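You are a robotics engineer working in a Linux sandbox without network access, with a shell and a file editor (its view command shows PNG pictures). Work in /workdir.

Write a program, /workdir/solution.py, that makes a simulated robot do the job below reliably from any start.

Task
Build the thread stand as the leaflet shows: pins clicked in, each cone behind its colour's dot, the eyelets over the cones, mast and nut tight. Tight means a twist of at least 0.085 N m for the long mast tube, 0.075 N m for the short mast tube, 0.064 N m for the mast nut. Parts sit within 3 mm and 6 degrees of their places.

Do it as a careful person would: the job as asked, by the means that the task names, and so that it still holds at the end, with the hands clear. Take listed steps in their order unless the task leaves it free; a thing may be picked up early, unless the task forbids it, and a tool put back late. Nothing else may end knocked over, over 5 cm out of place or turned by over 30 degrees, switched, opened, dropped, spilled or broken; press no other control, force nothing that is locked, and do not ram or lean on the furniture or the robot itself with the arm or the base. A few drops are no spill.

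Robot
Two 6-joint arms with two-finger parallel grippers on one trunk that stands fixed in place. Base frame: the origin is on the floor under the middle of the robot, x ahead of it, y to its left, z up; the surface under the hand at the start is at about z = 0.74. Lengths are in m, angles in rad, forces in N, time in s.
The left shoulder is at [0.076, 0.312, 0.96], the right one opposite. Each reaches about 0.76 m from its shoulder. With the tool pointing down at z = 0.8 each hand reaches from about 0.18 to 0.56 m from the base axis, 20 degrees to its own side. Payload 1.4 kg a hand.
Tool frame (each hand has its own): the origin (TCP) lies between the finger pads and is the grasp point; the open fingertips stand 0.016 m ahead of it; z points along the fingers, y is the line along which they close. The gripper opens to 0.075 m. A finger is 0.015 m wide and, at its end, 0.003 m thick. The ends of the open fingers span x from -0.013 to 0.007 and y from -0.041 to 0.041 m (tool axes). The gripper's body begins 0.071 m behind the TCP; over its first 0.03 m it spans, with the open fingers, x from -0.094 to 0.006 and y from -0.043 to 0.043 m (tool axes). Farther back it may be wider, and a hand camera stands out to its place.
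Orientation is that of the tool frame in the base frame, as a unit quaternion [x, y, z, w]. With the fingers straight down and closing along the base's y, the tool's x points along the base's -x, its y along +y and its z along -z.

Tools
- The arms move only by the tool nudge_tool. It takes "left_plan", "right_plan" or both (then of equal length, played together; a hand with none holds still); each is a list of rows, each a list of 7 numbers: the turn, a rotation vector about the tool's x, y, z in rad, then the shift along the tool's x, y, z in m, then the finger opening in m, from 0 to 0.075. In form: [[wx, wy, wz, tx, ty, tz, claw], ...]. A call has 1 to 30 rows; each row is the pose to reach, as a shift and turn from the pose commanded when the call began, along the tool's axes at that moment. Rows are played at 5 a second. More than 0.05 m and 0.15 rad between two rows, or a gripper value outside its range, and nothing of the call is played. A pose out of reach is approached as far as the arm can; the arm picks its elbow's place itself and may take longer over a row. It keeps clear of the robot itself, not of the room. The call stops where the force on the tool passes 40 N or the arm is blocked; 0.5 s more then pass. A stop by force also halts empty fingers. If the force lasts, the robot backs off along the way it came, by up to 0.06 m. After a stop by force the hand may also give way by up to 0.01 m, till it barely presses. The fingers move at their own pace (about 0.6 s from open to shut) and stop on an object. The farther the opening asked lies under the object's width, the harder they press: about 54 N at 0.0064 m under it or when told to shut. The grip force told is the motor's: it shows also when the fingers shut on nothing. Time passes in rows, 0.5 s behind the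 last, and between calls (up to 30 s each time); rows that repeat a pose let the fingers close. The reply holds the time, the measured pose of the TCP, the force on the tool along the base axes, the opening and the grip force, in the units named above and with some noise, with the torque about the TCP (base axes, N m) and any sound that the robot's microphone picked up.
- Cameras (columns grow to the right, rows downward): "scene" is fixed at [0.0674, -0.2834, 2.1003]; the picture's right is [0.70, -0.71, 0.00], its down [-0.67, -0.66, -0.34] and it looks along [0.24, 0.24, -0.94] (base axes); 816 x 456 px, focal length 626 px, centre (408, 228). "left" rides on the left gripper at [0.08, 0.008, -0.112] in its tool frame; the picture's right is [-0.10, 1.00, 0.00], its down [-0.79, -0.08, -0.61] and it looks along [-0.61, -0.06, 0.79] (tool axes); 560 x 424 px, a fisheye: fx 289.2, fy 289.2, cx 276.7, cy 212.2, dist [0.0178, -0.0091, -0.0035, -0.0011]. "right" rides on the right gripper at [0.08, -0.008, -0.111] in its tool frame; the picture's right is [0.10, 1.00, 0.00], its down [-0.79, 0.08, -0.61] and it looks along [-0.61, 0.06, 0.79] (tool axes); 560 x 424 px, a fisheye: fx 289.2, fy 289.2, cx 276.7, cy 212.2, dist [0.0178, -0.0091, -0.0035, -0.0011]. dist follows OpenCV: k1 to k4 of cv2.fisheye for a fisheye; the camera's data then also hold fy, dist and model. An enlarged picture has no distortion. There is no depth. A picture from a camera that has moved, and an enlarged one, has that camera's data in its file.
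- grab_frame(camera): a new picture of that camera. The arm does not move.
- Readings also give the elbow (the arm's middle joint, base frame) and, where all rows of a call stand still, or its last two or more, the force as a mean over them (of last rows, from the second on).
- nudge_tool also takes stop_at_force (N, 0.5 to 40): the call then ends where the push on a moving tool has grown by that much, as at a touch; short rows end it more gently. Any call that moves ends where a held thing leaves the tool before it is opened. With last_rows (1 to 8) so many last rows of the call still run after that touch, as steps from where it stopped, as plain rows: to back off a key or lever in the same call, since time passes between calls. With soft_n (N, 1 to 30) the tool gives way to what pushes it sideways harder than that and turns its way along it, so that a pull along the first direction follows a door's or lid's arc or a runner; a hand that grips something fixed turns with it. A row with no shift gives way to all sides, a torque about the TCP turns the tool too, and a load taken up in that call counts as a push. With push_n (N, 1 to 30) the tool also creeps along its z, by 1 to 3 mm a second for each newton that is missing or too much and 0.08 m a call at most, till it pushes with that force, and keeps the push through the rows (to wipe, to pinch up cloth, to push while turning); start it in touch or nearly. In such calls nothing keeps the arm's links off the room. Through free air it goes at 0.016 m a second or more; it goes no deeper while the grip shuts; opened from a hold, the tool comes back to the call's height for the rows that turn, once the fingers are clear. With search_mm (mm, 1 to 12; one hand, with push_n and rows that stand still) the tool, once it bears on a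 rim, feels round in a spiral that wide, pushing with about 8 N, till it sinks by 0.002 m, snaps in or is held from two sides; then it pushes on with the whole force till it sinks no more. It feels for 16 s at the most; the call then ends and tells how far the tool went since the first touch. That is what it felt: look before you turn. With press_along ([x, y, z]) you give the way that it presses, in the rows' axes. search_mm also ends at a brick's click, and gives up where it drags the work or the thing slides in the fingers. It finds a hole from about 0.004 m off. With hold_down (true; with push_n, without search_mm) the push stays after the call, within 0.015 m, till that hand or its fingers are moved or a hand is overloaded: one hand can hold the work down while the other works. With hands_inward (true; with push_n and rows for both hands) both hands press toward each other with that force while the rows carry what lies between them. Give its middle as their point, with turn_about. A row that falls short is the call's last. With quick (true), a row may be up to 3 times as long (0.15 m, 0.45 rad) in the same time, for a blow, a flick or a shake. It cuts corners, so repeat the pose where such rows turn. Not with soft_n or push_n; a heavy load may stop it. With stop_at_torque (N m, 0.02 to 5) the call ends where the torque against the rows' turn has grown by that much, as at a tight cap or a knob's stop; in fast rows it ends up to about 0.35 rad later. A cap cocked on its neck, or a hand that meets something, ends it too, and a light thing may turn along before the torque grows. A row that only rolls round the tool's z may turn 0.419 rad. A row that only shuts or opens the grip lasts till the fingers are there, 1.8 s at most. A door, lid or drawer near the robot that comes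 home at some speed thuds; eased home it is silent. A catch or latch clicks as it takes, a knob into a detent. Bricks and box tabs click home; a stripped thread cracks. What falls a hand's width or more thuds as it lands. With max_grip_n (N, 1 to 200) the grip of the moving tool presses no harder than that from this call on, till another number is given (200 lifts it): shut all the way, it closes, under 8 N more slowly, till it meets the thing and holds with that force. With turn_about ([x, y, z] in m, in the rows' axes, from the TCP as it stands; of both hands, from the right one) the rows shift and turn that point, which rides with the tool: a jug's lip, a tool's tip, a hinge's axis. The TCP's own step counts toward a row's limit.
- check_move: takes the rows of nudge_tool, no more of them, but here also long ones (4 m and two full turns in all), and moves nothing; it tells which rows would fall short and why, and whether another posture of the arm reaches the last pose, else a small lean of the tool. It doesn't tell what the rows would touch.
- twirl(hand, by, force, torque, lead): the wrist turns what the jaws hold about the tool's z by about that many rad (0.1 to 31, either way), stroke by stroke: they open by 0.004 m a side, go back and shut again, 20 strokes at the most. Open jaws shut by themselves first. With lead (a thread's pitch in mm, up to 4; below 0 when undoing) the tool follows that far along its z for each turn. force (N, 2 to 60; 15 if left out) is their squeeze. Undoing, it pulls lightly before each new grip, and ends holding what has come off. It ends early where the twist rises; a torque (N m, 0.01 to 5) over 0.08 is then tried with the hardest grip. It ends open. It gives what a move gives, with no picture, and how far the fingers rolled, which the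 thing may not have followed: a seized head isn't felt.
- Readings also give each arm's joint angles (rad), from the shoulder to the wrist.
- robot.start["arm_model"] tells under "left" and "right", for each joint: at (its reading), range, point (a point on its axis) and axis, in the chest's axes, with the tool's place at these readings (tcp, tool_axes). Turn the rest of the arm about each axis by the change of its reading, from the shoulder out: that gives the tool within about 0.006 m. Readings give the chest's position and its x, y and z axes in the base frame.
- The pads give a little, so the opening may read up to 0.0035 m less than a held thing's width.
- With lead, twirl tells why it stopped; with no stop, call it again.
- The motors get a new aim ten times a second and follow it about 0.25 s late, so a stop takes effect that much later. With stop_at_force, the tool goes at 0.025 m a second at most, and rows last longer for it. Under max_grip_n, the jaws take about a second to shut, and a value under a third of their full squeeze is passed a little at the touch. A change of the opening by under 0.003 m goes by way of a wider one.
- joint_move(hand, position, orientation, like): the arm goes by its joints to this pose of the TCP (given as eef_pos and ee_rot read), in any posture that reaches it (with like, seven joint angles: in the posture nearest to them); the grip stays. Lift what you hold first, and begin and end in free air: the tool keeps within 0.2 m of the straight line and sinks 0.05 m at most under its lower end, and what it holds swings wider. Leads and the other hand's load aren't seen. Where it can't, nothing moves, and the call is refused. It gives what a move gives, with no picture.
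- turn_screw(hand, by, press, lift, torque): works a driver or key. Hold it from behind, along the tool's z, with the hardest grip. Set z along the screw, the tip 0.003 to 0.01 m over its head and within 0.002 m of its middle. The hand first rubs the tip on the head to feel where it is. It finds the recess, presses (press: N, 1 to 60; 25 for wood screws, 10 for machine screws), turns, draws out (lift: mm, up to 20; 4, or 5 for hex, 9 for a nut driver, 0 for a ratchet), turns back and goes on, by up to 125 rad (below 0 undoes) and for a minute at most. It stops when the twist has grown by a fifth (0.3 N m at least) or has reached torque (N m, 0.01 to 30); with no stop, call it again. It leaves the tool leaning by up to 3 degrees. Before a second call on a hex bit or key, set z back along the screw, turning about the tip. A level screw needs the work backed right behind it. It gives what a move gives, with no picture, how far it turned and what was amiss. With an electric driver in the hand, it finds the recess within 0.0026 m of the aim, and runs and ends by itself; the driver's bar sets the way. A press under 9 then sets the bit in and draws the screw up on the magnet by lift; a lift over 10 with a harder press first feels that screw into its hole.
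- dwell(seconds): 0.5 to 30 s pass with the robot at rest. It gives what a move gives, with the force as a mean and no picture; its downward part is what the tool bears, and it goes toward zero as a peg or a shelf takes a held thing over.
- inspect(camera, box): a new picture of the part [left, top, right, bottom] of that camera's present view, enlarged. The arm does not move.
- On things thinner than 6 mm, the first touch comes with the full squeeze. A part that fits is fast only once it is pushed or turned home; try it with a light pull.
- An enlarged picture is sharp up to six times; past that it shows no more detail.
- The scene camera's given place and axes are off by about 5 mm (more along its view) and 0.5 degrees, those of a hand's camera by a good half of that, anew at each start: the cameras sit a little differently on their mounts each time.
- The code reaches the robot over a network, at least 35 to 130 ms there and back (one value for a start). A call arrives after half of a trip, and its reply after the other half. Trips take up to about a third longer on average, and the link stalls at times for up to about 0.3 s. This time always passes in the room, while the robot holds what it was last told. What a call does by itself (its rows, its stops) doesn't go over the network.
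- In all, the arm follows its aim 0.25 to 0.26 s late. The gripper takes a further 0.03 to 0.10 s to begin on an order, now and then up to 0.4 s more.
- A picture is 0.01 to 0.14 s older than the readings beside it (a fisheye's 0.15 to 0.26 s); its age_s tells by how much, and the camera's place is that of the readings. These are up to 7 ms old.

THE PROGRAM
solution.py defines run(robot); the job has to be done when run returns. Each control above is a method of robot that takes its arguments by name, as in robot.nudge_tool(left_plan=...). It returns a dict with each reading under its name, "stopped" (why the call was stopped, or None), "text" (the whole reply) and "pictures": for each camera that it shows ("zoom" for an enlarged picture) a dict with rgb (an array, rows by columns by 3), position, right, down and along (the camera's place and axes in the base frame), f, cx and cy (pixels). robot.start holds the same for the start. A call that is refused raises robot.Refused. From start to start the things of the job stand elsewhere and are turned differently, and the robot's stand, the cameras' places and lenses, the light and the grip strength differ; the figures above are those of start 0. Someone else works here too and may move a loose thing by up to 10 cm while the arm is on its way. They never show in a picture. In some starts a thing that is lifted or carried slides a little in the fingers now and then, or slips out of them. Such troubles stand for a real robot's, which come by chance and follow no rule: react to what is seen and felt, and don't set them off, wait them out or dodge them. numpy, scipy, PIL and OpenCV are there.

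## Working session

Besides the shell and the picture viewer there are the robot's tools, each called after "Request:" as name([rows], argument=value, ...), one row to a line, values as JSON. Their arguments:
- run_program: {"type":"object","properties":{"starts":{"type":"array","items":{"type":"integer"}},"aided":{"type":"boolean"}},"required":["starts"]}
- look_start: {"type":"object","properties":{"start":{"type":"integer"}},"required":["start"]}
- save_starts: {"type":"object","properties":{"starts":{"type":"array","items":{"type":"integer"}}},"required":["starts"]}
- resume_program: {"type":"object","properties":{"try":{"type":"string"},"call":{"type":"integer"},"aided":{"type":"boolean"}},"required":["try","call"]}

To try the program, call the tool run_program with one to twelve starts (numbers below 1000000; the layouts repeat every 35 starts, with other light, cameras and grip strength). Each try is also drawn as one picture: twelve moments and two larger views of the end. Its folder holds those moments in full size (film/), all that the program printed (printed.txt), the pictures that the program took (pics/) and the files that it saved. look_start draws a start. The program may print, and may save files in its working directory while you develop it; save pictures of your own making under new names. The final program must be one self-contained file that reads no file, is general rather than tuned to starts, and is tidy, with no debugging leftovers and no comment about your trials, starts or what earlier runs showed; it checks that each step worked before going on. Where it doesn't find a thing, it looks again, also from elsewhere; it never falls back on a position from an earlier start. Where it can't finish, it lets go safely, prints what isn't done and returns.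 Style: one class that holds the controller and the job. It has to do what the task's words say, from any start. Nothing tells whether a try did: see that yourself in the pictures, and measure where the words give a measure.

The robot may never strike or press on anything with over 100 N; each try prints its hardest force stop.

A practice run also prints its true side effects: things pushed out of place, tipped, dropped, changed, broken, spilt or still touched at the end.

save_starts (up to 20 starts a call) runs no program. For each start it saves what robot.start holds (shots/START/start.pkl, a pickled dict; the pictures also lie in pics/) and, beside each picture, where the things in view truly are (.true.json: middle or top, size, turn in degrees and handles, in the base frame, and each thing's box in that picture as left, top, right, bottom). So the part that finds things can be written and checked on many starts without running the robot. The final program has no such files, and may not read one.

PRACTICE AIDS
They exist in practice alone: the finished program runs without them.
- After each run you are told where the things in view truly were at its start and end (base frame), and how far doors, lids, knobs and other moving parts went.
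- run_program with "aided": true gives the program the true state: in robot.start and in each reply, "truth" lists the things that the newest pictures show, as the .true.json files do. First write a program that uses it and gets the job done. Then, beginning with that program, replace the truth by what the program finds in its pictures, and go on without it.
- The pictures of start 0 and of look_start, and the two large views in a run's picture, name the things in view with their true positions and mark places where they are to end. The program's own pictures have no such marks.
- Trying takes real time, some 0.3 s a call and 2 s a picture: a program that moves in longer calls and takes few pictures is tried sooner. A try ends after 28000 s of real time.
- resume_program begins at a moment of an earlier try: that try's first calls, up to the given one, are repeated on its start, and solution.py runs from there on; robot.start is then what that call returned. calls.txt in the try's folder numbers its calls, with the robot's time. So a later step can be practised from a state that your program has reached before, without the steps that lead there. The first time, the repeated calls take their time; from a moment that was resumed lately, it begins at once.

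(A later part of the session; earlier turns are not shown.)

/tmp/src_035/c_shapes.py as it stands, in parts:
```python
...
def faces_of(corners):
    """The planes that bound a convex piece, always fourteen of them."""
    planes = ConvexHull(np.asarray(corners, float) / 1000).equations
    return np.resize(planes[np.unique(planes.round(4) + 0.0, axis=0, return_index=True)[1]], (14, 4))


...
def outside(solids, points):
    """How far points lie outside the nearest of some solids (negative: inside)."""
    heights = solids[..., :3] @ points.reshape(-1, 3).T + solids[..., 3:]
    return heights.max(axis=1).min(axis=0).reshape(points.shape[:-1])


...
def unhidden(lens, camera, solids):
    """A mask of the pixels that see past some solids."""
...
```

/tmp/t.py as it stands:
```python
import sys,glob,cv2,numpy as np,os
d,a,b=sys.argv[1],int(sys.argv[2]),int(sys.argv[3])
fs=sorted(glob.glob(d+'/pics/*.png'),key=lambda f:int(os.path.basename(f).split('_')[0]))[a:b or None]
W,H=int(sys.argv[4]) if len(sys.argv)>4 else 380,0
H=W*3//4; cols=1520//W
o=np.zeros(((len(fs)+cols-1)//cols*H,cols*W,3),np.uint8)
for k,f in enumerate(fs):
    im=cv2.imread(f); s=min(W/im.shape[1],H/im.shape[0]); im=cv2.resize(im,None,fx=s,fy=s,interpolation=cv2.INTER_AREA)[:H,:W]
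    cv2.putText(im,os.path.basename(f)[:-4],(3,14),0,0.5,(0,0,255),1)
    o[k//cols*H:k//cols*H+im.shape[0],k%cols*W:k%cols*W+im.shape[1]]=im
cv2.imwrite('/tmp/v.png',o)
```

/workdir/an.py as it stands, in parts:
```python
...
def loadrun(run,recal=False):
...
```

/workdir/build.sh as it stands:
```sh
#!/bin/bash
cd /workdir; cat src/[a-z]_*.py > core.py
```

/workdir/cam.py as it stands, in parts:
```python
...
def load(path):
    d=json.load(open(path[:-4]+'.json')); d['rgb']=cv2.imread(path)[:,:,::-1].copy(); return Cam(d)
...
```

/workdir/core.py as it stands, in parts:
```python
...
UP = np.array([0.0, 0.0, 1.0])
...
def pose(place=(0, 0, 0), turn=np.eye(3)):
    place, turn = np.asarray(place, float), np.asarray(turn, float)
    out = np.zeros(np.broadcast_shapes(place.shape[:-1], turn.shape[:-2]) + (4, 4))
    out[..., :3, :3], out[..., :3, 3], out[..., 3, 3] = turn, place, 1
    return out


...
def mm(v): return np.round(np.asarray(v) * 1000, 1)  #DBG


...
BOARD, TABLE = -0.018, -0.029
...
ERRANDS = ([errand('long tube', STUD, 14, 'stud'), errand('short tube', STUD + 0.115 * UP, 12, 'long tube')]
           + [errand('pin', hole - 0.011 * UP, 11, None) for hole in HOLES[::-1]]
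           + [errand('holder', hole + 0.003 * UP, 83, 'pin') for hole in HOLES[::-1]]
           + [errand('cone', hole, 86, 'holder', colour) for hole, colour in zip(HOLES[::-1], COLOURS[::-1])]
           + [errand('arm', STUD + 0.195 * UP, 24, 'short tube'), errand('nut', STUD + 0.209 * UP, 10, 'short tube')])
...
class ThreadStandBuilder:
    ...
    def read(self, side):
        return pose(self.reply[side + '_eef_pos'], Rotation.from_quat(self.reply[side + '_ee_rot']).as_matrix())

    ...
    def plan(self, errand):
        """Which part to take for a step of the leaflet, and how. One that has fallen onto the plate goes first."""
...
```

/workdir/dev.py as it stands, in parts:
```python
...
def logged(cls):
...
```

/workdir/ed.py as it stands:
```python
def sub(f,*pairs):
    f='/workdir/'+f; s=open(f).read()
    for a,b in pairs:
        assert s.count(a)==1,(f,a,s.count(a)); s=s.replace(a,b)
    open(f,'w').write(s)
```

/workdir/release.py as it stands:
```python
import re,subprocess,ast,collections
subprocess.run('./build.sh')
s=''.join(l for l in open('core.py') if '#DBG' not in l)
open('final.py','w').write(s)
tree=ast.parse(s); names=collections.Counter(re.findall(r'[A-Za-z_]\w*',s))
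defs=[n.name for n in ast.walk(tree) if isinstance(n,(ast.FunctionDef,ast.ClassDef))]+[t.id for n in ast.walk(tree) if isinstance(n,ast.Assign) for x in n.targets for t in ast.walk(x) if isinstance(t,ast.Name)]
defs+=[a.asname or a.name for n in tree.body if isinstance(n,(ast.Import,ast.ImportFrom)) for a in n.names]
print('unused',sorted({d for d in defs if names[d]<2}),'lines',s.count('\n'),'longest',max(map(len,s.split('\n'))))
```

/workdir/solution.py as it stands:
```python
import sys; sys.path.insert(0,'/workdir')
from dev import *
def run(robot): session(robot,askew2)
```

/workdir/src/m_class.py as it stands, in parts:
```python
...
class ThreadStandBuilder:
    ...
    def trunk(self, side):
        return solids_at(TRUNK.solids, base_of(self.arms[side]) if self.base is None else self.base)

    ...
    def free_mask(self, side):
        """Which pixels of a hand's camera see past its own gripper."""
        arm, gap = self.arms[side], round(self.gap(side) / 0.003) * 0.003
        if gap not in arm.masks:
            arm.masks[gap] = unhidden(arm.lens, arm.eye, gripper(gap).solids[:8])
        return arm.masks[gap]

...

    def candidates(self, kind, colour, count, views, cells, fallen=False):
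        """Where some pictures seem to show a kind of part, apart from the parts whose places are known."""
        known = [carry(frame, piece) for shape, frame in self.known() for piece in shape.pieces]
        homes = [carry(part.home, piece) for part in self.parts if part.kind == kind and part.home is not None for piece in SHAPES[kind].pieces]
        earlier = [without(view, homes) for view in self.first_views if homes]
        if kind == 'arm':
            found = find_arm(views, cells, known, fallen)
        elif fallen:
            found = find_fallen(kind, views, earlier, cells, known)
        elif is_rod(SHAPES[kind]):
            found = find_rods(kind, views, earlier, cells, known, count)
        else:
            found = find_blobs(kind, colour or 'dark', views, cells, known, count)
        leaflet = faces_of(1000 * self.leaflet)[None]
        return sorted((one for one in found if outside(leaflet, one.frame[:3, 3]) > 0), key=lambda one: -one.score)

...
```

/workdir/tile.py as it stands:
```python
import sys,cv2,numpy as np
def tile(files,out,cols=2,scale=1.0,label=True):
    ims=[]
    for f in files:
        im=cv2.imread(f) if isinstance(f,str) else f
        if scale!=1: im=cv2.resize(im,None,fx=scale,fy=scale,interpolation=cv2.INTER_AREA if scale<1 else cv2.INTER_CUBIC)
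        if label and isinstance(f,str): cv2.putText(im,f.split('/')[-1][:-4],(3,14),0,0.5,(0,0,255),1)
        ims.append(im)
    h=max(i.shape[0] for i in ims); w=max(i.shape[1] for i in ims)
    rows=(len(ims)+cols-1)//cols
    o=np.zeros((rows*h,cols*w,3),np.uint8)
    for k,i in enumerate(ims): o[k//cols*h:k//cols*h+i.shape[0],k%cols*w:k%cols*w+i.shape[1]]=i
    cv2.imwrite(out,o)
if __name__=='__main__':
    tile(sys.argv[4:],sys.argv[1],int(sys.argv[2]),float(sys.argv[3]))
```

```bash
cd /workdir; sed -n 405,460p core.py; sed -n 1030,1110p core.py; python /tmp/t.py runs/039_start582 -12 0 506; grep -n "def outlooks" -A45 core.py
```

```text
    'arm': shape_of(turned([(0, 9), (14, 9)]), block((-6, 6), (-108, -6), (3, 11)), block((-6, 6), (6, 108), (3, 11)),
                    *(turned([(5.5, 6), (8.5, 6)], at) for at in EYELETS[:, :2] * 1000), shade=0),
}
STUD = np.array([0.045, 0.0, 0.0])


def is_rod(shape):
    return hasattr(shape, 'shaft')


def solids_at(solids, frame):
    normals = solids[..., :3] @ frame[:3, :3].T
    return np.concatenate([normals, solids[..., 3:] - normals @ frame[:3, 3:]], axis=-1)


def outside(solids, points):
    """How far points lie outside the nearest of some solids (negative: inside)."""
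    heights = solids[..., :3] @ points.reshape(-1, 3).T + solids[..., 3:]
    return heights.max(axis=1).min(axis=0).reshape(points.shape[:-1])


BOARD, TABLE = -0.018, -0.029
BENCH = shape_of(block((-190, 110), (-320, 320), (-29, -18)), block((-48, 58), (-136, 136), (-18, 0)))
GROUND = np.vstack([BENCH.solids, [faces_of(block((-900, 900), (-900, 900), (-200, -29))[0])]])
WALL = faces_of(block((-900, 900), (630, 900), (-200, 900))[0])
ANY_LEAFLET = np.array([(x + z / 2, y, z) for x in (150, 500) for y in (-330, 320) for z in (-29, 260)])
LEAFLET = np.array([(x, y, z) for x, z in ((-5, 0), (152, 260), (200, 260), (200, 0)) for y in (-220, 220)], float)
UNSEEN = faces_of(block((-240, 200), (-600, 600), (-200, 113))[0])
TRUNK = shape_of(block((-300, 165), (-450, 450), (800, 862)), *(turned([(862, 42), (1000, 42)], (60, y)) for y in (-300, 300)), shade=1)
TRUNK.lengths[TRUNK.points[:, 0] < 0.1649] = 0


def ground_at(places):
    """The height of the plate, the board or the table under some places."""
    x, y = np.asarray(places)[..., 0], np.abs(np.asarray(places)[..., 1])
    return np.where((np.abs(x - 0.005) < 0.053) & (y < 0.136), 0, np.where((np.abs(x + 0.04) < 0.15) & (y < 0.32), BOARD, TABLE))


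def table_cells(step, middle=(0, 0), radius=1.0):
    """A grid of places on the ground, over the part of the table that the hands work on."""
    places = np.mgrid[-0.23:0.171:step, -0.44:0.481:step].reshape(2, -1).T
    places = places[np.linalg.norm(places - middle[:2], axis=1) < radius]
    return np.c_[places, ground_at(places)]


def wedge(*sections):
    """The corners of a piece of a finger, from sections given as (z, back edge, thickness)."""
    return np.array([(x, y, z) for z, back, thick in sections for x in (7, back) for y in (0, thick)], float)


FINGER = [wedge((16, -7, 3.5), (-15, -30, 10)), wedge((-15, -30, 10), (-35, -64, 28)), wedge((-35, -64, 28), (-45, -92, 30), (-56, -92, 30))]
BODY = [block(*spans)[0] for spans in (((-94, 7), (-48, 48), (-55, -90)), ((-74, -14), (-30, 30), (-90, -200)),
                                       ((-14, 70), (-12, 12), (-112, -135)), ((66, 100), (-22, 22), (-104, -140)))]
FINGERTIPS = shape_of(*[((wedge((17, -6.4, 2.3), (-14, -29.5, 8.2)).clip(None, [6, 99, 99]) + [-1, 38.5, 0]) * [1, sign, 1],) * 2
                        for sign in (1, -1)], shade=1)
FINGERTIPS.lengths[FINGERTIPS.points[:, 2] < -0.0135] = 0
# ---------------------------------------------------------------- the kit

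KIT = [('cone', colour) for colour in COLOURS] + [(kind, None) for kind in 4 * ['holder'] + ['nut', 'arm', 'long tube', 'short tube'] + 4 * ['pin']]
HOVER, STAND_OFF, LIFT, REST_DEPTH = 0.02, 0.05, 0.035, 0.014
PECKS = np.vstack([np.zeros(3), circle(6, 0.0018), circle(12, 0.0035)])
SURE, LIKELY, FAINT = 0.6, 0.5, 0.3
TRIES, CRAMPED = 16, 30
TIGHT, STROKE_STEP = 0.13, 7.5 * DEG
LEANS = (-60, -45, -25, 0, 15, 30, 38, 45, 52, 60, 67, 75, 90, 112, 135)
STEEP_LEANS = (-128, -125, -112, -90, -75, -60, -45, 45, 60, 75, 90, 112, 128)


def holds(places, leans=LEANS):
    """Ways to pinch a part, the best place first. A place is a height on it and how far ahead of the pads' middle that lies (mm)."""
    return [(height, ahead, lean, 0.6 * rank) for rank, (height, ahead) in enumerate(places) for lean in leans]


def nips(heights, bite):
    """Ways to pinch a rod that lies on the ground, with the fingers' foremost corner only so far (mm) past its axis."""
    return [(height, 16 - (bite - 7 * abs(np.cos(lean * DEG))) / abs(np.sin(lean * DEG)), lean, 1 + 0.3 * rank)
            for rank, height in enumerate(heights) for lean in (-120, -90, -75, -60, -45, 58, 66, 75, 90, 112, 135)]


def grips_of(ways, opening, headings=range(0, 360, 10)):
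    """Tool poses in a part's frame, a row for each way to pinch it and a column for each heading, and what each row costs."""
    height, ahead, lean, cost = (np.array(ways) * [0.001, 0.001, DEG, 1]).T[..., None]
    grasps = pose(height[..., None] * UP, leaning(np.array(headings) * DEG, lean)) @ pose(-ahead[..., None] * UP)
    return Record(grasps=grasps, costs=cost + np.abs(lean - 0.75), opening=opening / 1000)


def handling(usual, spare, width, openings, squeeze, stands=False, early=(0,), rests=(), headings=range(0, 360, 10), thread=None):
    """How a kind of part is handled; lengths in mm, forces in N.
    usual, spare: the ways to pinch it, and more for when it has fallen; width: what the fingers then span;
    openings: how far they open for it, as a rule and where it is tight.
    stands: whether it may be stood on the table. early: how far above its seat it may be let go.
    rests: where blocks stand under it on the board."""
    grips = [grips_of(ways, opening, headings) for ways, opening in zip((usual, usual + spare), openings)]
    return Record(grips=grips, hold=np.array(usual[0][:2]) / 1000, width=width / 1000, opening=grips[0].opening, squeeze=squeeze,
                  stands=stands, early=np.array(early) / 1000, rests=np.array(rests) / 1000, thread=thread)


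def thread(run, turns, squeeze):
    """run: how far (mm) a part is drawn in by its thread, in about so many turns. The squeeze (N) limits the twist
    that it is given; the mast is made tighter than the nut, lest the nut turn it."""
    return Record(run=run / 1000, turns=turns, squeeze=squeeze)


HANDLING = {
    'cone': handling(holds([(78, 0)]), holds([(60, 0), (45, 6), (78, 8)], STEEP_LEANS), 39, (58, 55), 30, stands=True),
    'holder': handling(holds([(21, 4), (25, 9)]), holds([(14, 8)], STEEP_LEANS), 33, (54, 47), 30, stands=True, early=(0, 15, 30)),
    'nut': handling(holds([(14, 8), (10, 12)]), holds([(7, 11), (4, 13)], STEEP_LEANS), 24, (40, 33), 25, stands=True, thread=thread(6, 6.3, 24)),
    'arm': handling(holds([(11, 8)], (0, 15, 30, 38, 45, 49, 52, 54)), holds([(11, 11)], (-30, -15, 0, 15, 30, 45)), 18, (36, 28), 40,
                    rests=[(0, -70), (0, 70)], headings=(77, 83, 90, 97, 103, 257, 263, 270, 277, 283)),
    'pin': handling(holds([(80, 0), (84, 12)]), nips((72, 84, 60, 48, 36, 24), 4), 8, (30, 18), 200, rests=[(0, 0)]),
    'long tube': handling(holds([(100, 0), (90, 10)]), nips((80, 100, 60, 40, 22, 8), 7.5), 17, (40, 26), 200,
                          rests=[(0, 0)], thread=thread(4, 3, 46)),
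    'short tube': handling(holds([(68, 0), (64, 10)]), nips((55, 72, 40, 24, 8), 6.5), 14, (36, 23), 200,
                           rests=[(0, 0)], thread=thread(4, 3, 50)),
}
PINCHES = grips_of(holds([(0, 5), (0, 9)], range(-133, 134, 4)), 0).grasps
BAR_WIDTH = 0.012
BAR_PINCHES = np.vstack([shifted(grips_of(holds([(7, 7)], range(0, 81, 4)), 0, [270 if y > 0 else 90]).grasps[:, 0], [0, y, 0])
                         for y in (-0.055, 0.055)])


def errand(kind, place, depth, guide, colour=None):
    """A step of the leaflet: a part goes to a place, depth (mm) below the mouth where it meets its guide (None: a hole)."""
    return Record(kind=kind, colour=colour, seat=pose(place), depth=depth / 1000, guide=guide, name=' '.join(filter(None, (colour, kind))))


ERRANDS = ([errand('long tube', STUD, 14, 'stud'), errand('short tube', STUD + 0.115 * UP, 12, 'long tube')]
           + [errand('pin', hole - 0.011 * UP, 11, None) for hole in HOLES[::-1]]
           + [errand('holder', hole + 0.003 * UP, 83, 'pin') for hole in HOLES[::-1]]
           + [errand('cone', hole, 86, 'holder', colour) for hole, colour in zip(HOLES[::-1], COLOURS[::-1])]
           + [errand('arm', STUD + 0.195 * UP, 24, 'short tube'), errand('nut', STUD + 0.209 * UP, 10, 'short tube')])


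def lies(frame):
    return abs(frame[2, 2]) < 0.5


1490:    def outlooks(self, side, middles, dips, reaches, step=15):
1491-        """Reachable tool poses from which the camera has a point in the clear part of its picture."""
1492-        heading, dip, reach = (grid.ravel() for grid in np.meshgrid(np.arange(-150, 151, step) * DEG, np.array(dips) * DEG, reaches))
1493-        eyes = np.reshape(middles, (-1, 1, 3)) - reach[:, None] * leaning(heading, np.pi / 2 - dip)[:, :, 2]
1494-        turns = leaning(heading, np.pi / 2 - dip - 18 * DEG)
1495-        tools = pose(eyes - turns @ self.arms[side].eye[:3, 3], turns).reshape(-1, 4, 4)
1496-        return tools[self.joints_for(side, tools)[1] > 0.08]
1497-
1498-    def in_sight(self, side, tools, points):
1499-        """For each tool pose and each point, whether the camera would show it past the gripper."""
1500-        arm = self.arms[side]
1501-        local = carry(inverse(tools @ arm.eye), points)
1502-        shown = (sample(self.free_mask(side), to_pixels(arm.lens, local)) > 0.99) & (local[..., 2] > 0.05)
1503-        for row, eye in zip(shown, (tools @ arm.eye)[:, :3, 3]):
1504-            row[row] = ~blocked(self.trunk(side), eye, points[row], 0.005)[:, 0]
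1505-        return shown
1506-
1507-    def go_to_best(self, side, tools, costs, suits=lambda tool: True):
1508-        """Takes a hand to the cheapest of some poses that is clear and suits. Gives that pose's number, or None."""
1509-        around, failures = self.surroundings(side), 0
1510-        for k in np.argsort(costs):
1511-            if costs[k] == np.inf or failures == 3:
1512-                break
1513-            if self.clearance(side, tools[k:k + 1], self.gap(side), around)[0] > 0.02 and suits(tools[k]):
1514-                if self.travel(side, tools[k]):
1515-                    return k
1516-                failures += 1
1517-        return None
1518-
1519-    def journey(self, side, tools):
1520-        """How far the joints have to turn for each of these poses."""
1521-        arm = self.arms[side]
1522-        return np.abs(self.joints_for(side, tools)[0] - backward(arm.links, arm.aim)[0]).max(axis=-1)
1523-
1524-    def look_at(self, sides, points, skip=(), eyes=(), dips=(35, 50, 65, 80, 100)):
1525-        """Takes one of some hands to where its camera shows all of some points, and from another direction than
1526-        from the given eyes. Gives that hand, or None."""
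1527-        middle, options = np.mean(points, axis=0), []
1528-        for side in sides:
1529-            tools = self.outlooks(side, middle, dips, np.array([0.19, 0.23, 0.28, 0.34]) + 0.7 * np.ptp(points, axis=0).max() ** 1.5)
1530-            sights = middle - (tools @ self.arms[side].eye)[:, :3, 3]
1531-            alike = np.max((unit(sights) @ unit(middle - np.reshape(eyes, (-1, 3))).T) ** 2, axis=1, initial=0)
1532-            costs = 2 * alike + 3 * np.linalg.norm(sights, axis=1) + 0.1 * self.journey(side, tools)
1533-            options.append((side, tools, np.where(self.in_sight(side, tools, points).all(axis=1), costs, np.inf)))
1534-        for side, tools, costs in sorted(options, key=lambda option: option[2].min(initial=np.inf)):
1535-            if len(sides) > 1:
```

View /tmp/v.png

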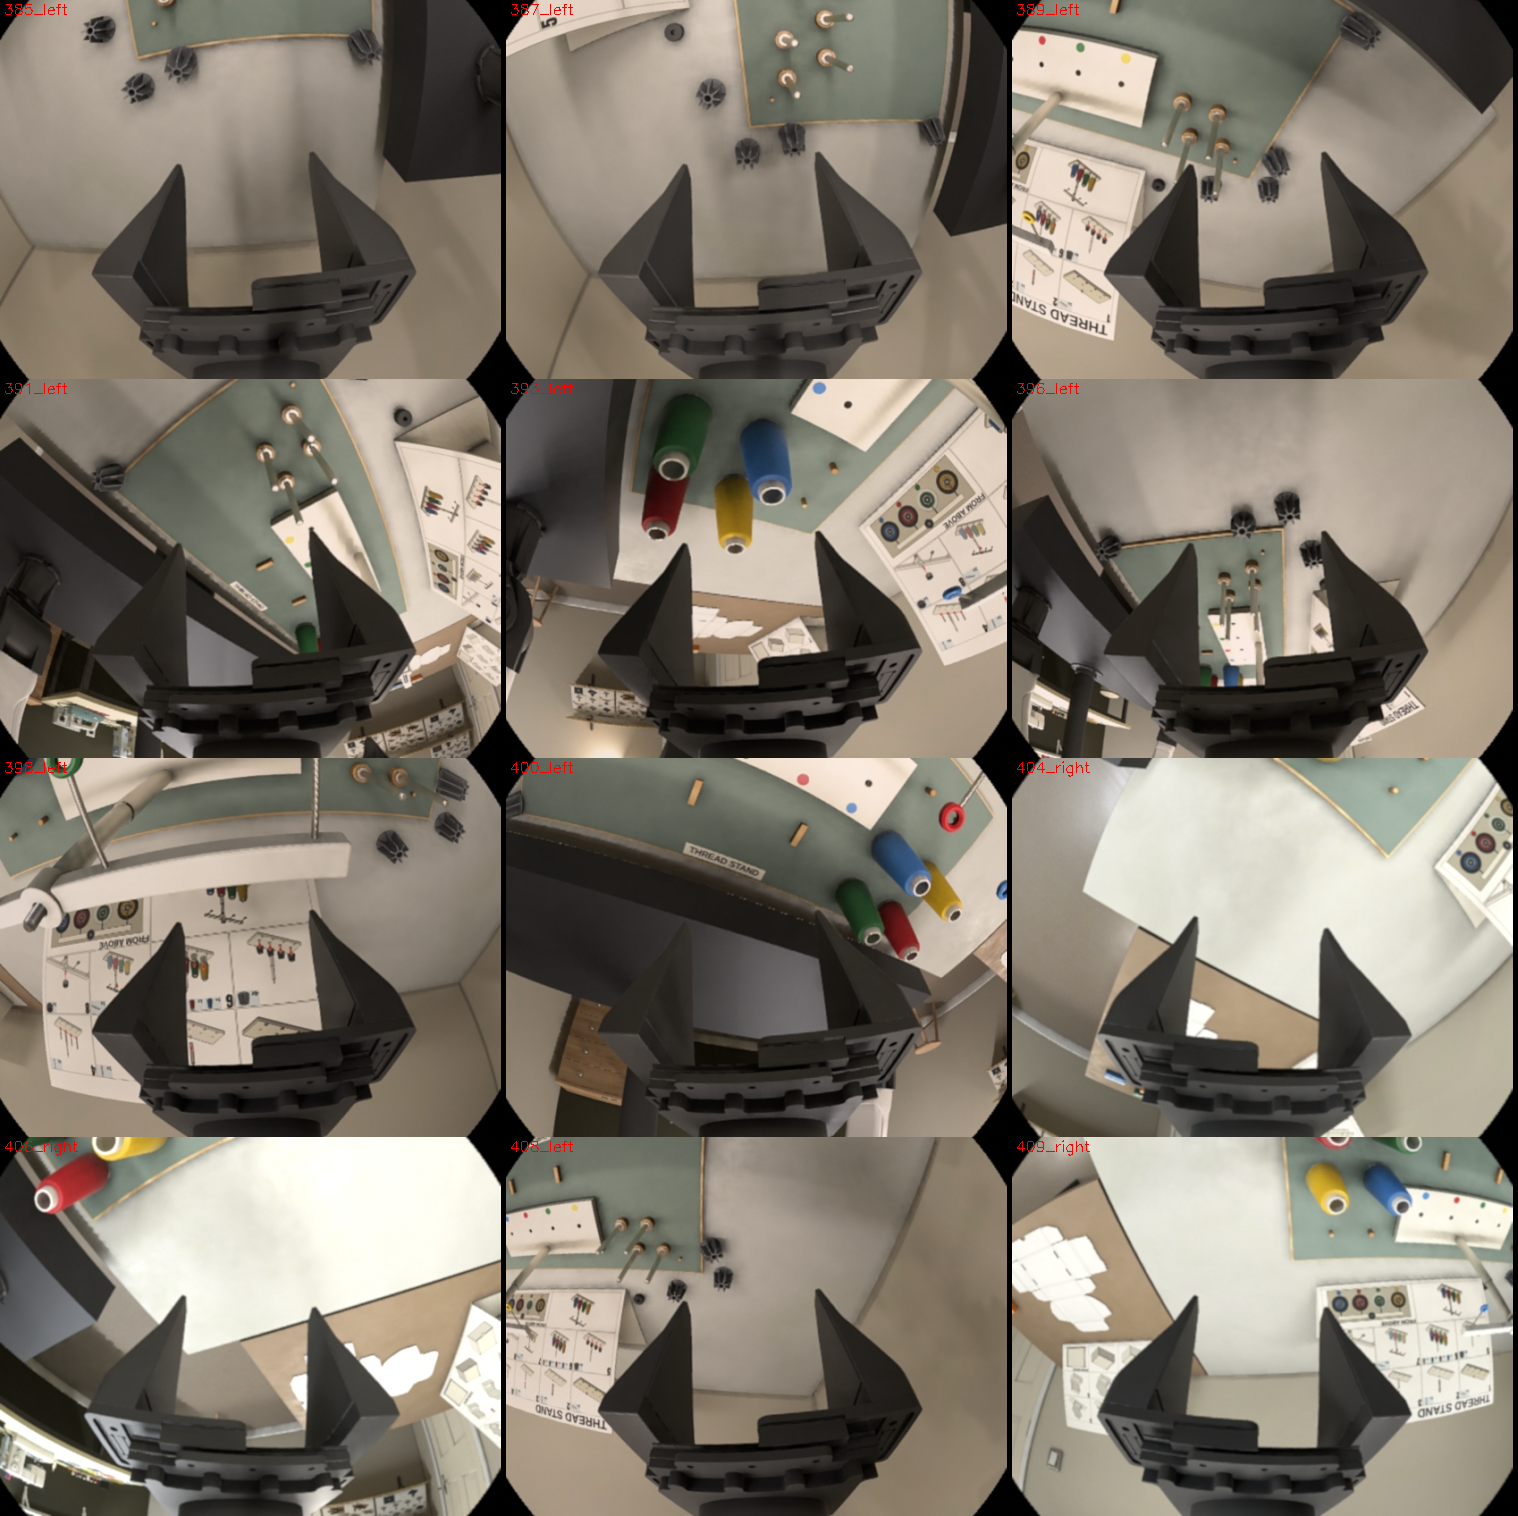

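```bash
cd /workdir; cat an.py | head -n 60; grep -n "table_cells" src/*.py; cat > /tmp/n1.py <<'E'
import sys; sys.path.insert(0,'/workdir')
from dev import *
class R: start={}
b=logged(ThreadStandBuilder)(R(),'039_start582/d14')
nut=next(p for p in b.parts if p.kind=='nut')
b.parts=[p for p in b.parts if p.kind!='holder']
for xy in [(187,177),(187,200),(220,220),(250,230),(200,-320),(240,-340)]:
    nut.frame=pose([xy[0]/1000,xy[1]/1000,TABLE]); nut.home=None
    t=time.time()
    try:
        p=b.plan(ERRANDS[15]); print(xy,p.side,round(p.effort,1),len(p.stages),p.rough,round(time.time()-t))
    except RuntimeError as x: print(xy,x,round(time.time()-t))
E
python /tmp/n1.py
```

```text
import sys; sys.path.insert(0,'/workdir')
from dev import *
from tile import tile
np.set_printoptions(precision=3,suppress=True,linewidth=200)
def loadrun(run,recal=False):
    D=pickle.load(open(f'/workdir/runs/{run}/log.pkl','rb'))
    b=ThreadStandBuilder(Record(start=D['start']))
    for s in SIDES: b.arms[s].__dict__.update(D['arms'][s])
    V=[]; b.base=D.get('base')
    import glob
    fs=sorted([f for f in glob.glob(f'/workdir/runs/{run}/pics/*.png') if not f.split('/')[-1].startswith('000')],key=lambda f:int(f.split('/')[-1].split('_')[0]))
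    for k,d in enumerate(D['views']):
        v=Record(**d); V.append(v)
        if 'rgb' not in d:
            v.file=fs[k]; v.rgb=cv2.imread(fs[k])[:,:,::-1].copy()
            if v.whole: b.reply=v.reply; v.past_hand=v.free=b.free_mask(v.side)
        v.whole=hasattr(v,'free') or d.get('whole',False); v.maps={}; v.reach=getattr(v,"reach",0.5); v.pose0=v.pose; b.place_view(v)
    if recal:
        import re
        for a in b.arms.values(): a.eye=a.mount; a.eye_shifts=[]; a.sightings=[]; a.fit=np.r_[a.fit[:9],np.zeros(9)]; a.masks.clear()
        for v in V[:recal if recal>1 else 24]:
            if not v.whole: break
            b.learn_from(v)
        for v in V:
            b.place_view(v)
            if v.whole and hasattr(v,'reply'): b.reply=v.reply; v.free=b.free_mask(v.side)*unhidden(v,v.pose,b.trunk(v.side))
    b.reply=[r for n,a,r in D['log'] if 'left_eef_pos' in r][-1]; b.saved=D['parts']
    return b,V,D['log']
def bgr(a): return np.clip(a,0,255).astype(np.uint8)[:,:,::-1].copy()
def overlay(v,items,gain=0.8,scale=1):
    im=bgr(255*(v.rgb/255)**gain)
    if scale!=1: im=cv2.resize(im,None,fx=scale,fy=scale,interpolation=cv2.INTER_CUBIC)
    for kind,F in items:
        ln=outline(SHAPES[kind],F,v,[])
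        for q in ln.pixels: cv2.circle(im,tuple(np.rint(((q+.5)*scale-.5)*16).astype(int)),10,(0,0,255),-1,cv2.LINE_AA,4)
    return im
def crop(v,items,centre,half=0.04,out=200):
    c=project(v,centre); h=half*v.f/np.linalg.norm(centre-v.pose[:3,3]); k=out/(2*h)
    M=np.array([[k,0,out/2-k*c[0]],[0,k,out/2-k*c[1]]]); im=bgr(cv2.warpAffine(255*(v.rgb/255)**0.7,M,(out,out),flags=cv2.INTER_CUBIC))
    for kind,F in items:
        for q in outline(SHAPES[kind],F,v,[]).pixels: cv2.circle(im,tuple(np.rint((M@[*q,1])*16).astype(int)),10,(0,0,255),-1,cv2.LINE_AA,4)
    return im
def sideview(v,origin,ex,ey,xr,yr,res,grid=0.01,gain=1):
    xs=np.arange(xr[0],xr[1],res); ys=np.arange(yr[1],yr[0],-res)
    P=np.array(origin)+xs[None,:,None]*np.array(ex)+ys[:,None,None]*np.array(ey)
    im=bgr(255*(np.maximum(sample(v.rgb,project(v,P)),0)/255)**(1/gain))
    ov=im.copy()
    for k in range(int(np.ceil(xr[0]/grid)),int(xr[1]/grid)+1):
        x=int(round((k*grid-xr[0])/res)); cv2.line(ov,(x,0),(x,len(ys)),(0,255,255) if k else (0,0,255),1); cv2.putText(im,'%d'%round(k*grid*1000),(x+1,10),0,0.33,(255,0,255),1);cv2.putText(ov,'%d'%round(k*grid*1000),(x+1,10),0,0.33,(255,0,255),1)
    for k in range(int(np.ceil(yr[0]/grid)),int(yr[1]/grid)+1):
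        y=int(round((yr[1]-k*grid)/res)); cv2.line(ov,(0,y),(len(xs),y),(0,255,255) if k else (0,0,255),1); cv2.putText(im,'%d'%round(k*grid*1000),(1,y-1),0,0.33,(255,0,255),1);cv2.putText(ov,'%d'%round(k*grid*1000),(1,y-1),0,0.33,(255,0,255),1)
    return cv2.addWeighted(im,0.7,ov,0.3,0)

def truth_of(run):
    import fake
    T,O=fake.layout(int(run.split('start')[1])%35); out=[]
    for t in T:
        if t['name'] in KIND:
            k=KIND[t['name']]; c=np.array(t['centre'])-O; col=None
            if k=='cone': col=[['green','red'],['blue','yellow']][int(c[0]>-0.098)][int(c[1]<-0.222)]
src/c_shapes.py:114:def table_cells(step, middle=(0, 0), radius=1.0):
src/m_class.py:516:        self.first_views = views = self.survey(table_cells(0.04), views, times=4, learn=True)
src/m_class.py:520:        self.search(views, table_cells(0.005), 5)
src/m_class.py:557:            found = self.candidates(part.kind, part.colour, 1, views, table_cells(0.004, middle, 0.13 if part.kind == 'arm' else 0.02))
src/m_class.py:586:                cells = table_cells(0.005)
src/m_class.py:587:                views = self.survey(table_cells(0.04), views if attempt % 2 else (), times=4 + attempt // 3)
src/m_class.py:601:        self.search(self.survey(table_cells(0.03, place, 0.13), times=4), table_cells(0.005, place, 0.16), 2)
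src/n_plan.py:52:        shape, cells = SHAPES[part.kind], table_cells(0.015)
(187, 177) left 2.6 0 False 0
(187, 200) left 2.5 0 False 0
(220, 220) left 2.5 0 False 0
(250, 230) left 2.5 0 False 0
(200, -320) right 2.6 0 False 0
(240, -340) right 2.6 0 False 0
```

```bash
cd /workdir; cp -r src /tmp/src_039; python - <<'E'
from ed import sub
sub('src/c_shapes.py',
('''def table_cells(step, middle=(0, 0), radius=1.0):
    """A grid of places on the ground, over the part of the table that the hands work on."""
    places = np.mgrid[-0.23:0.171:step, -0.44:0.481:step].reshape(2, -1).T''',
'''def table_cells(step, middle=(0, 0), radius=1.0, back=WORK_EDGE):
    """A grid of places on the ground, over the part of the table that the hands work on, or farther back."""
    places = np.mgrid[-0.23:back:step, -0.44:0.481:step].reshape(2, -1).T'''),
('BOARD, TABLE = -0.018, -0.029\n','BOARD, TABLE, WORK_EDGE = -0.018, -0.029, 0.171\n'))
sub('src/m_class.py',
('views, table_cells(0.004, middle, 0.13 if','views, self.open_ground(0.004, middle, 0.13 if'),
('                cells = table_cells(0.005)\n','                cells = self.open_ground(0.005)\n'),
('times=4), table_cells(0.005, place, 0.16), 2)','times=4), self.open_ground(0.005, place, 0.16), 2)'),
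('''    def candidates(self, kind,''','''    def open_ground(self, step, middle=(0, 0), radius=1.0):
        """Places that a part may have rolled to: those that the hands work on, and farther back on both sides of the leaflet."""
        cells = table_cells(step, middle, radius, WORK_EDGE + 0.1)
        return cells[(cells[:, 0] < WORK_EDGE) | (outside(faces_of(1000 * self.leaflet)[None], cells + 0.01 * UP) > 0)]

    def candidates(self, kind,'''))
E
bash build.sh; cat > /tmp/n2.py <<'E'
import sys; sys.path.insert(0,'/workdir')
from an import *
b,V,_=loadrun('039_start582',recal=False)
d=pickle.load(open('/workdir/runs/039_start582/d14.pkl','rb')); b.leaflet=d['leaflet']
for v in V:
    if v.whole: b.reply=v.reply; v.free=b.free_mask(v.side)*unhidden(v,v.pose,b.trunk(v.side))
b.parts=V[70].state['parts']; b.plate=V[70].state['plate']; b.first_views=[v for v in V[:20] if v.whole]
for a in b.arms.values(): a.held=None
for name,views in (('local',V[54:70]),('all',V[54:83])):
    for cells in (table_cells(0.005),b.open_ground(0.005)):
        t=time.time(); print(name,len(cells),[(mm(o.frame[:3,3]).round().tolist(),round(float(o.score),2)) for o in b.candidates('nut',None,6,views,cells)],round(time.time()-t))
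views=V[54:83]
for kind,col,f in (('holder',None,0),('cone','red',0),('pin',None,1),('short tube',None,1),('arm',None,1)):
    for cells in (table_cells(0.005),b.open_ground(0.005)):
        t=time.time(); print(kind,len(cells),[(mm(o.frame[:3,3]).round().tolist(),round(float(o.score),2)) for o in b.candidates(kind,col,6,views,cells,f)][:5],round(time.time()-t))
E
python /tmp/n2.py
```

```text
local 14985 [([-167.0, 340.0, -24.0], 0.43), ([49.0, 346.0, -14.0], 0.42), ([-166.0, 336.0, -13.0], 0.42), ([51.0, 347.0, -24.0], 0.41), ([44.0, 348.0, -24.0], 0.41), ([56.0, 361.0, -17.0], 0.4), ([-163.0, 347.0, -23.0], 0.39), ([-182.0, 345.0, -18.0], 0.37), ([47.0, 353.0, -29.0], 0.35), ([-170.0, 346.0, -29.0], 0.35), ([-50.0, -50.0, 10.0], 0.28), ([-50.0, 8.0, 9.0], 0.27), ([-50.0, -10.0, 9.0], 0.26), ([-65.0, 14.0, 7.0], 0.25), ([-64.0, -5.0, 7.0], 0.25), ([-59.0, -62.0, -0.0], 0.25), ([-58.0, 8.0, -3.0], 0.24), ([-58.0, -10.0, -3.0], 0.24), ([-58.0, -53.0, -3.0], 0.23), ([-52.0, -10.0, -3.0], 0.23), ([-53.0, 9.0, -2.0], 0.22), ([-56.0, -15.0, -2.0], 0.22), ([-53.0, 4.0, -2.0], 0.22), ([-54.0, -56.0, -2.0], 0.22), ([-49.0, -79.0, 9.0], 0.21), ([-62.0, -55.0, -6.0], 0.21), ([-62.0, -77.0, -6.0], 0.2), ([-58.0, -82.0, -3.0], 0.19), ([-64.0, -69.0, 6.0], 0.18), ([-59.0, -82.0, -1.0], 0.17)] 2
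local 16971 [([184.0, 177.0, -29.0], 0.76), ([184.0, 177.0, -29.0], 0.75), ([184.0, 177.0, -15.0], 0.73), ([184.0, 177.0, -15.0], 0.73), ([183.0, 182.0, -26.0], 0.59), ([-167.0, 340.0, -24.0], 0.43), ([49.0, 346.0, -14.0], 0.42), ([-166.0, 336.0, -13.0], 0.42), ([51.0, 347.0, -24.0], 0.41), ([44.0, 348.0, -24.0], 0.41), ([56.0, 361.0, -17.0], 0.4), ([-163.0, 347.0, -23.0], 0.39), ([-182.0, 345.0, -18.0], 0.37), ([47.0, 353.0, -29.0], 0.35), ([-170.0, 346.0, -29.0], 0.35), ([-50.0, -50.0, 10.0], 0.28), ([-50.0, -10.0, 9.0], 0.26), ([-64.0, -5.0, 7.0], 0.25), ([-59.0, -62.0, -0.0], 0.25), ([-58.0, -10.0, -3.0], 0.24), ([-58.0, -53.0, -3.0], 0.23), ([-52.0, -10.0, -3.0], 0.23), ([-56.0, -15.0, -2.0], 0.22), ([-54.0, -56.0, -2.0], 0.22), ([-62.0, -55.0, -6.0], 0.21)] 1
all 14985 [([-166.0, 339.0, -24.0], 0.52), ([56.0, 358.0, -18.0], 0.46), ([45.0, 348.0, -25.0], 0.45), ([49.0, 346.0, -15.0], 0.43), ([-161.0, 344.0, -24.0], 0.43), ([58.0, 356.0, -23.0], 0.42), ([-165.0, 346.0, -23.0], 0.41), ([-168.0, 346.0, -29.0], 0.41), ([49.0, 352.0, -29.0], 0.41), ([-173.0, 342.0, -14.0], 0.39), ([-200.0, -209.0, -23.0], 0.38), ([-201.0, -248.0, -23.0], 0.32), ([-203.0, -210.0, -24.0], 0.29), ([-203.0, -247.0, -26.0], 0.28), ([-213.0, -210.0, -23.0], 0.27), ([-207.0, -244.0, -14.0], 0.27), ([-201.0, -243.0, -23.0], 0.26), ([-206.0, -245.0, -29.0], 0.26), ([-206.0, -200.0, -23.0], 0.26), ([-208.0, -206.0, -29.0], 0.25), ([-50.0, -40.0, 10.0], 0.24), ([-50.0, -7.0, 11.0], 0.23), ([-50.0, -10.0, 9.0], 0.23), ([-62.0, -46.0, -6.0], 0.22), ([-53.0, -43.0, -2.0], 0.21), ([-58.0, -45.0, -3.0], 0.2), ([-58.0, -10.0, -3.0], 0.2), ([-57.0, -42.0, -0.0], 0.2), ([-62.0, -9.0, -6.0], 0.2), ([-53.0, -10.0, -3.0], 0.19)] 2
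all 16971 [([185.0, 177.0, -29.0], 0.76), ([186.0, 177.0, -15.0], 0.76), ([184.0, 181.0, -26.0], 0.64), ([-166.0, 339.0, -24.0], 0.52), ([56.0, 358.0, -18.0], 0.46), ([45.0, 348.0, -25.0], 0.45), ([49.0, 346.0, -15.0], 0.43), ([-161.0, 344.0, -24.0], 0.43), ([58.0, 356.0, -23.0], 0.42), ([-165.0, 346.0, -23.0], 0.41), ([-168.0, 346.0, -29.0], 0.41), ([49.0, 352.0, -29.0], 0.41), ([-173.0, 342.0, -14.0], 0.39), ([-200.0, -209.0, -23.0], 0.38), ([-201.0, -248.0, -23.0], 0.32), ([-203.0, -210.0, -24.0], 0.29), ([-203.0, -247.0, -26.0], 0.28), ([-213.0, -210.0, -23.0], 0.27), ([-207.0, -244.0, -14.0], 0.27), ([-201.0, -243.0, -23.0], 0.26), ([-206.0, -245.0, -29.0], 0.26), ([-206.0, -200.0, -23.0], 0.26), ([-208.0, -206.0, -29.0], 0.25), ([-50.0, -7.0, 11.0], 0.23), ([-50.0, -10.0, 9.0], 0.23), ([-58.0, -10.0, -3.0], 0.2), ([-62.0, -9.0, -6.0], 0.2), ([-53.0, -10.0, -3.0], 0.19)] 1
holder 14985 [([-214.0, -224.0, -10.0], 0.29), ([-135.0, -202.0, 4.0], 0.28), ([-65.0, -209.0, 3.0], 0.27), ([180.0, 181.0, -9.0], 0.27), ([191.0, 179.0, -29.0], 0.26)] 3
holder 16971 [([-214.0, -224.0, -10.0], 0.29), ([-135.0, -202.0, 4.0], 0.28), ([-65.0, -209.0, 3.0], 0.27), ([180.0, 181.0, -9.0], 0.27), ([191.0, 179.0, -29.0], 0.26)] 3
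cone 14985 [] 0
cone 16971 [] 0
pin 14985 [([-199.0, -161.0, -23.0], 0.4), ([-222.0, 426.0, -17.0], 0.38), ([-166.0, -178.0, 9.0], 0.38), ([-189.0, 313.0, -8.0], 0.37), ([50.0, 114.0, 0.0], 0.36)] 8
pin 16971 [([-199.0, -161.0, -23.0], 0.4), ([-222.0, 426.0, -17.0], 0.38), ([-166.0, -178.0, 9.0], 0.38), ([-189.0, 313.0, -8.0], 0.37), ([50.0, 114.0, 0.0], 0.36)] 6
short tube 14985 [([-191.0, -310.0, -24.0], 0.4), ([-190.0, -291.0, 13.0], 0.39), ([-176.0, -262.0, 10.0], 0.39), ([-198.0, -234.0, -20.0], 0.39), ([33.0, 35.0, 3.0], 0.38)] 6
short tube 16971 [([-191.0, -310.0, -24.0], 0.4), ([-190.0, -291.0, 13.0], 0.39), ([-176.0, -262.0, 10.0], 0.39), ([-198.0, -234.0, -20.0], 0.39), ([33.0, 35.0, 3.0], 0.38)] 6
arm 14985 [([-130.0, -306.0, -27.0], 0.36), ([-125.0, -309.0, -25.0], 0.31), ([128.0, 3.0, 7.0], 0.3), ([121.0, 1.0, 14.0], 0.25), ([1.0, -0.0, -26.0], 0.25)] 4
arm 16971 [([-130.0, -306.0, -27.0], 0.36), ([-125.0, -309.0, -25.0], 0.31), ([128.0, 3.0, 7.0], 0.3), ([121.0, 1.0, 14.0], 0.25), ([1.0, -0.0, -26.0], 0.25)] 4
```

```bash
cd /workdir; cat > /tmp/n3.py <<'E'
exec(open('/tmp/n2.py').read().split("for name,views in")[0])
views=V[74:78]
for kind,col in (('nut',None),('holder',None),('cone','red'),('pin',None),('arm',None)):
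    for cells in (np.zeros((0,3)),b.open_ground(0.004,np.array([0.187,0.177,0]),0.02),b.open_ground(0.004,np.array([0.28,0.2,0]),0.02)):
        try: print(kind,len(cells),len(b.candidates(kind,col,1,views,cells)))
        except Exception as x: print(kind,len(cells),'ERR',repr(x)[:80])
E
python /tmp/n3.py; grep -n "^def find_blobs" -A32 core.py; grep -n "^def peaks" -A14 core.py
```

```text
nut 0 0
nut 79 3
nut 21 0
holder 0 0
holder 79 5
holder 21 0
cone 0 0
cone 79 0
cone 21 0
pin 0 0
pin 79 1
pin 21 0
arm 0 0
arm 79 0
arm 21 0
912:def find_blobs(kind, name, views, cells, known, most):
913-    """The likeliest poses of cones of a colour, or of dark holders or nuts."""
914-    shape = SHAPES[kind]
915-    radius, points = shape.corners[:, 0].max(), cells + 0.4 * shape.height * UP
916-    votes = blob_votes([without(view, known) for view in views], name, points, 0.35 * radius, max(1.5 * radius, 0.6 * shape.height))
917-    return [one for k in peaks(points, votes, 1.8 * radius, 0.3, most)
918-            for one in blob_poses(shape, name, [without(view, known, points[k]) for view in nearest_views(views, points[k], 8)], points[k])]
919-
920-
921-def find_rods(kind, views, earlier, cells, known, most):
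922-    """The likeliest poses of pins or tubes that stand on the ground, or on top of a rest, where earlier views showed nothing like them."""
923-    shape, found, feet = SHAPES[kind], [], np.vstack([cells, cells + 0.012 * UP])
924-    votes = standing_scores(shape, [without(view, known) for view in views], pose(feet)) - standing_scores(shape, earlier, pose(feet))
925-    for k in peaks(feet * [1, 1, 0], votes * np.repeat([1, 0.8], len(cells)), 0.012, 0.2, most):
926-        near = [without(view, known, feet[k]) for view in nearest_views(views, feet[k] + shape.middle, 8)]
927-        score = functools.partial(standing_scores, shape, near)
928-        rod = improve(shape, score, feet[k] + shape.middle, UP, 0.003, 0, resting if k < len(cells) else floating)
929-        fit = fit_shape(shape, rod.frame, [(view, []) for view in near], slides(0.0015, 0.0015, 0.001) + tilts(0.015, 0.015))
930-        found.append(Record(frame=fit.frame, score=0.9 * np.sqrt(rod.score * fit.share)))
931-    return found
932-
933-
934-def find_fallen(kind, views, earlier, cells, known):
935-    """The likeliest poses of a pin or tube that has fallen. What earlier views showed there too is no such thing."""
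936-    shape, found = SHAPES[kind], []
937-    views = [without(view, known) for view in views]
938-    levels = np.array_split(np.vstack([cells + (shape.shaft[1] + height) * UP for height in np.arange(0, 0.06, 0.008)]), 8)
939-    frames = [floating(shape, points, edge_axes(views, points)) for points in levels]
940-    votes = np.concatenate([fallen_scores(shape, views, some) - fallen_scores(shape, earlier, some) for some in frames])
941-    points, frames = np.vstack(levels), np.vstack(frames)
942-    for k in peaks(points, votes, 0.025, 0.1, 8):
943-        now, before = (functools.partial(fallen_scores, shape, nearest_views(some, points[k], 8)) for some in (views, earlier))
944-        rod = improve(shape, now, points[k], frames[k, :3, 2], 0.004, 0.07, floating)
715:def peaks(points, votes, spacing, least, most):
716-    """The numbers of the points with most votes, each some way off the ones before."""
717-    found, votes = [], votes.copy()
718-    while len(found) < most and votes.max(initial=0) > least:
719-        found.append(int(np.argmax(votes)))
720-        votes[np.linalg.norm(points - points[found[-1]], axis=1) < spacing] = 0
721-    return found
722-
723-
724-def blob_votes(views, name, points, inner, outer):
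725-    """How much each point looks like the middle of a dark or coloured blob whose size lies between two radii."""
726-    def measure(view, rows):
727-        middle = project(view, points[rows])[:, None]
728-        scale = view.f / np.linalg.norm(points[rows] - view.pose[:3, 3], axis=1)[:, None, None]
729-        within = sample(layer(view, name), middle + scale * circle(6, inner)[:, :2]).mean(axis=1)
```

```bash
cd /workdir; bash build.sh; python release.py; cp final.py solution.py; cp final.py /tmp/final_040.py; rm -rf /tmp/src_040; cp -r src /tmp/src_040; wc -l solution.py; grep -n "DBG\|truth\|open(\|pickle" solution.py | head; python -c "import solution; print('imports')"; head -n 30 solution.py; grep -n "print(" solution.py | cut -c1-170
```

```text
unused ['__init__'] lines 2374 longest 150
2374 solution.py
imports
"""Builds the thread stand with two soft arms and their hand cameras.

Everything is worked out in the frame of the stand's base plate: the origin is the middle of
the row of holes, on the plate's top; x points away from the dots and z up.
"""
import functools
import itertools
from types import SimpleNamespace as Record

import cv2
import numpy as np
from scipy.ndimage import gaussian_filter1d, maximum_filter1d
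from scipy.optimize import least_squares
from scipy.spatial import ConvexHull
from scipy.spatial.distance import cdist
from scipy.spatial.transform import Rotation

SIDES = ('left', 'right')
OTHER = {'left': 'right', 'right': 'left'}
SIGN = {'left': 1, 'right': -1}
UP = np.array([0.0, 0.0, 1.0])
DEG = np.pi / 180
OPEN = 0.075
WRIST_MOTOR = np.array([-0.062, 0.0, -0.008])


# ---------------------------------------------------------------- poses

def unit(v):
    v = np.asarray(v, float)
1732:        print('Looking for the %s again.' % part.kind)
2234:        print('The %s has borne a twist of %.2f N m.' % (part.kind, max(twists[-4:], default=0)))
2299:                print('The guide arm is turned by %.0f degrees.' % (turn / DEG))
2331:                print('The %s has slipped out of the hand.' % errand.name)
2359:                print('While withdrawing: %s.' % trouble)
2367:                print('Done: %s.' % left_to_do.pop(0).name)
2369:            print('Stopped: %s. Not done: %s.' % (trouble, ', '.join(errand.name for errand in left_to_do)))
```

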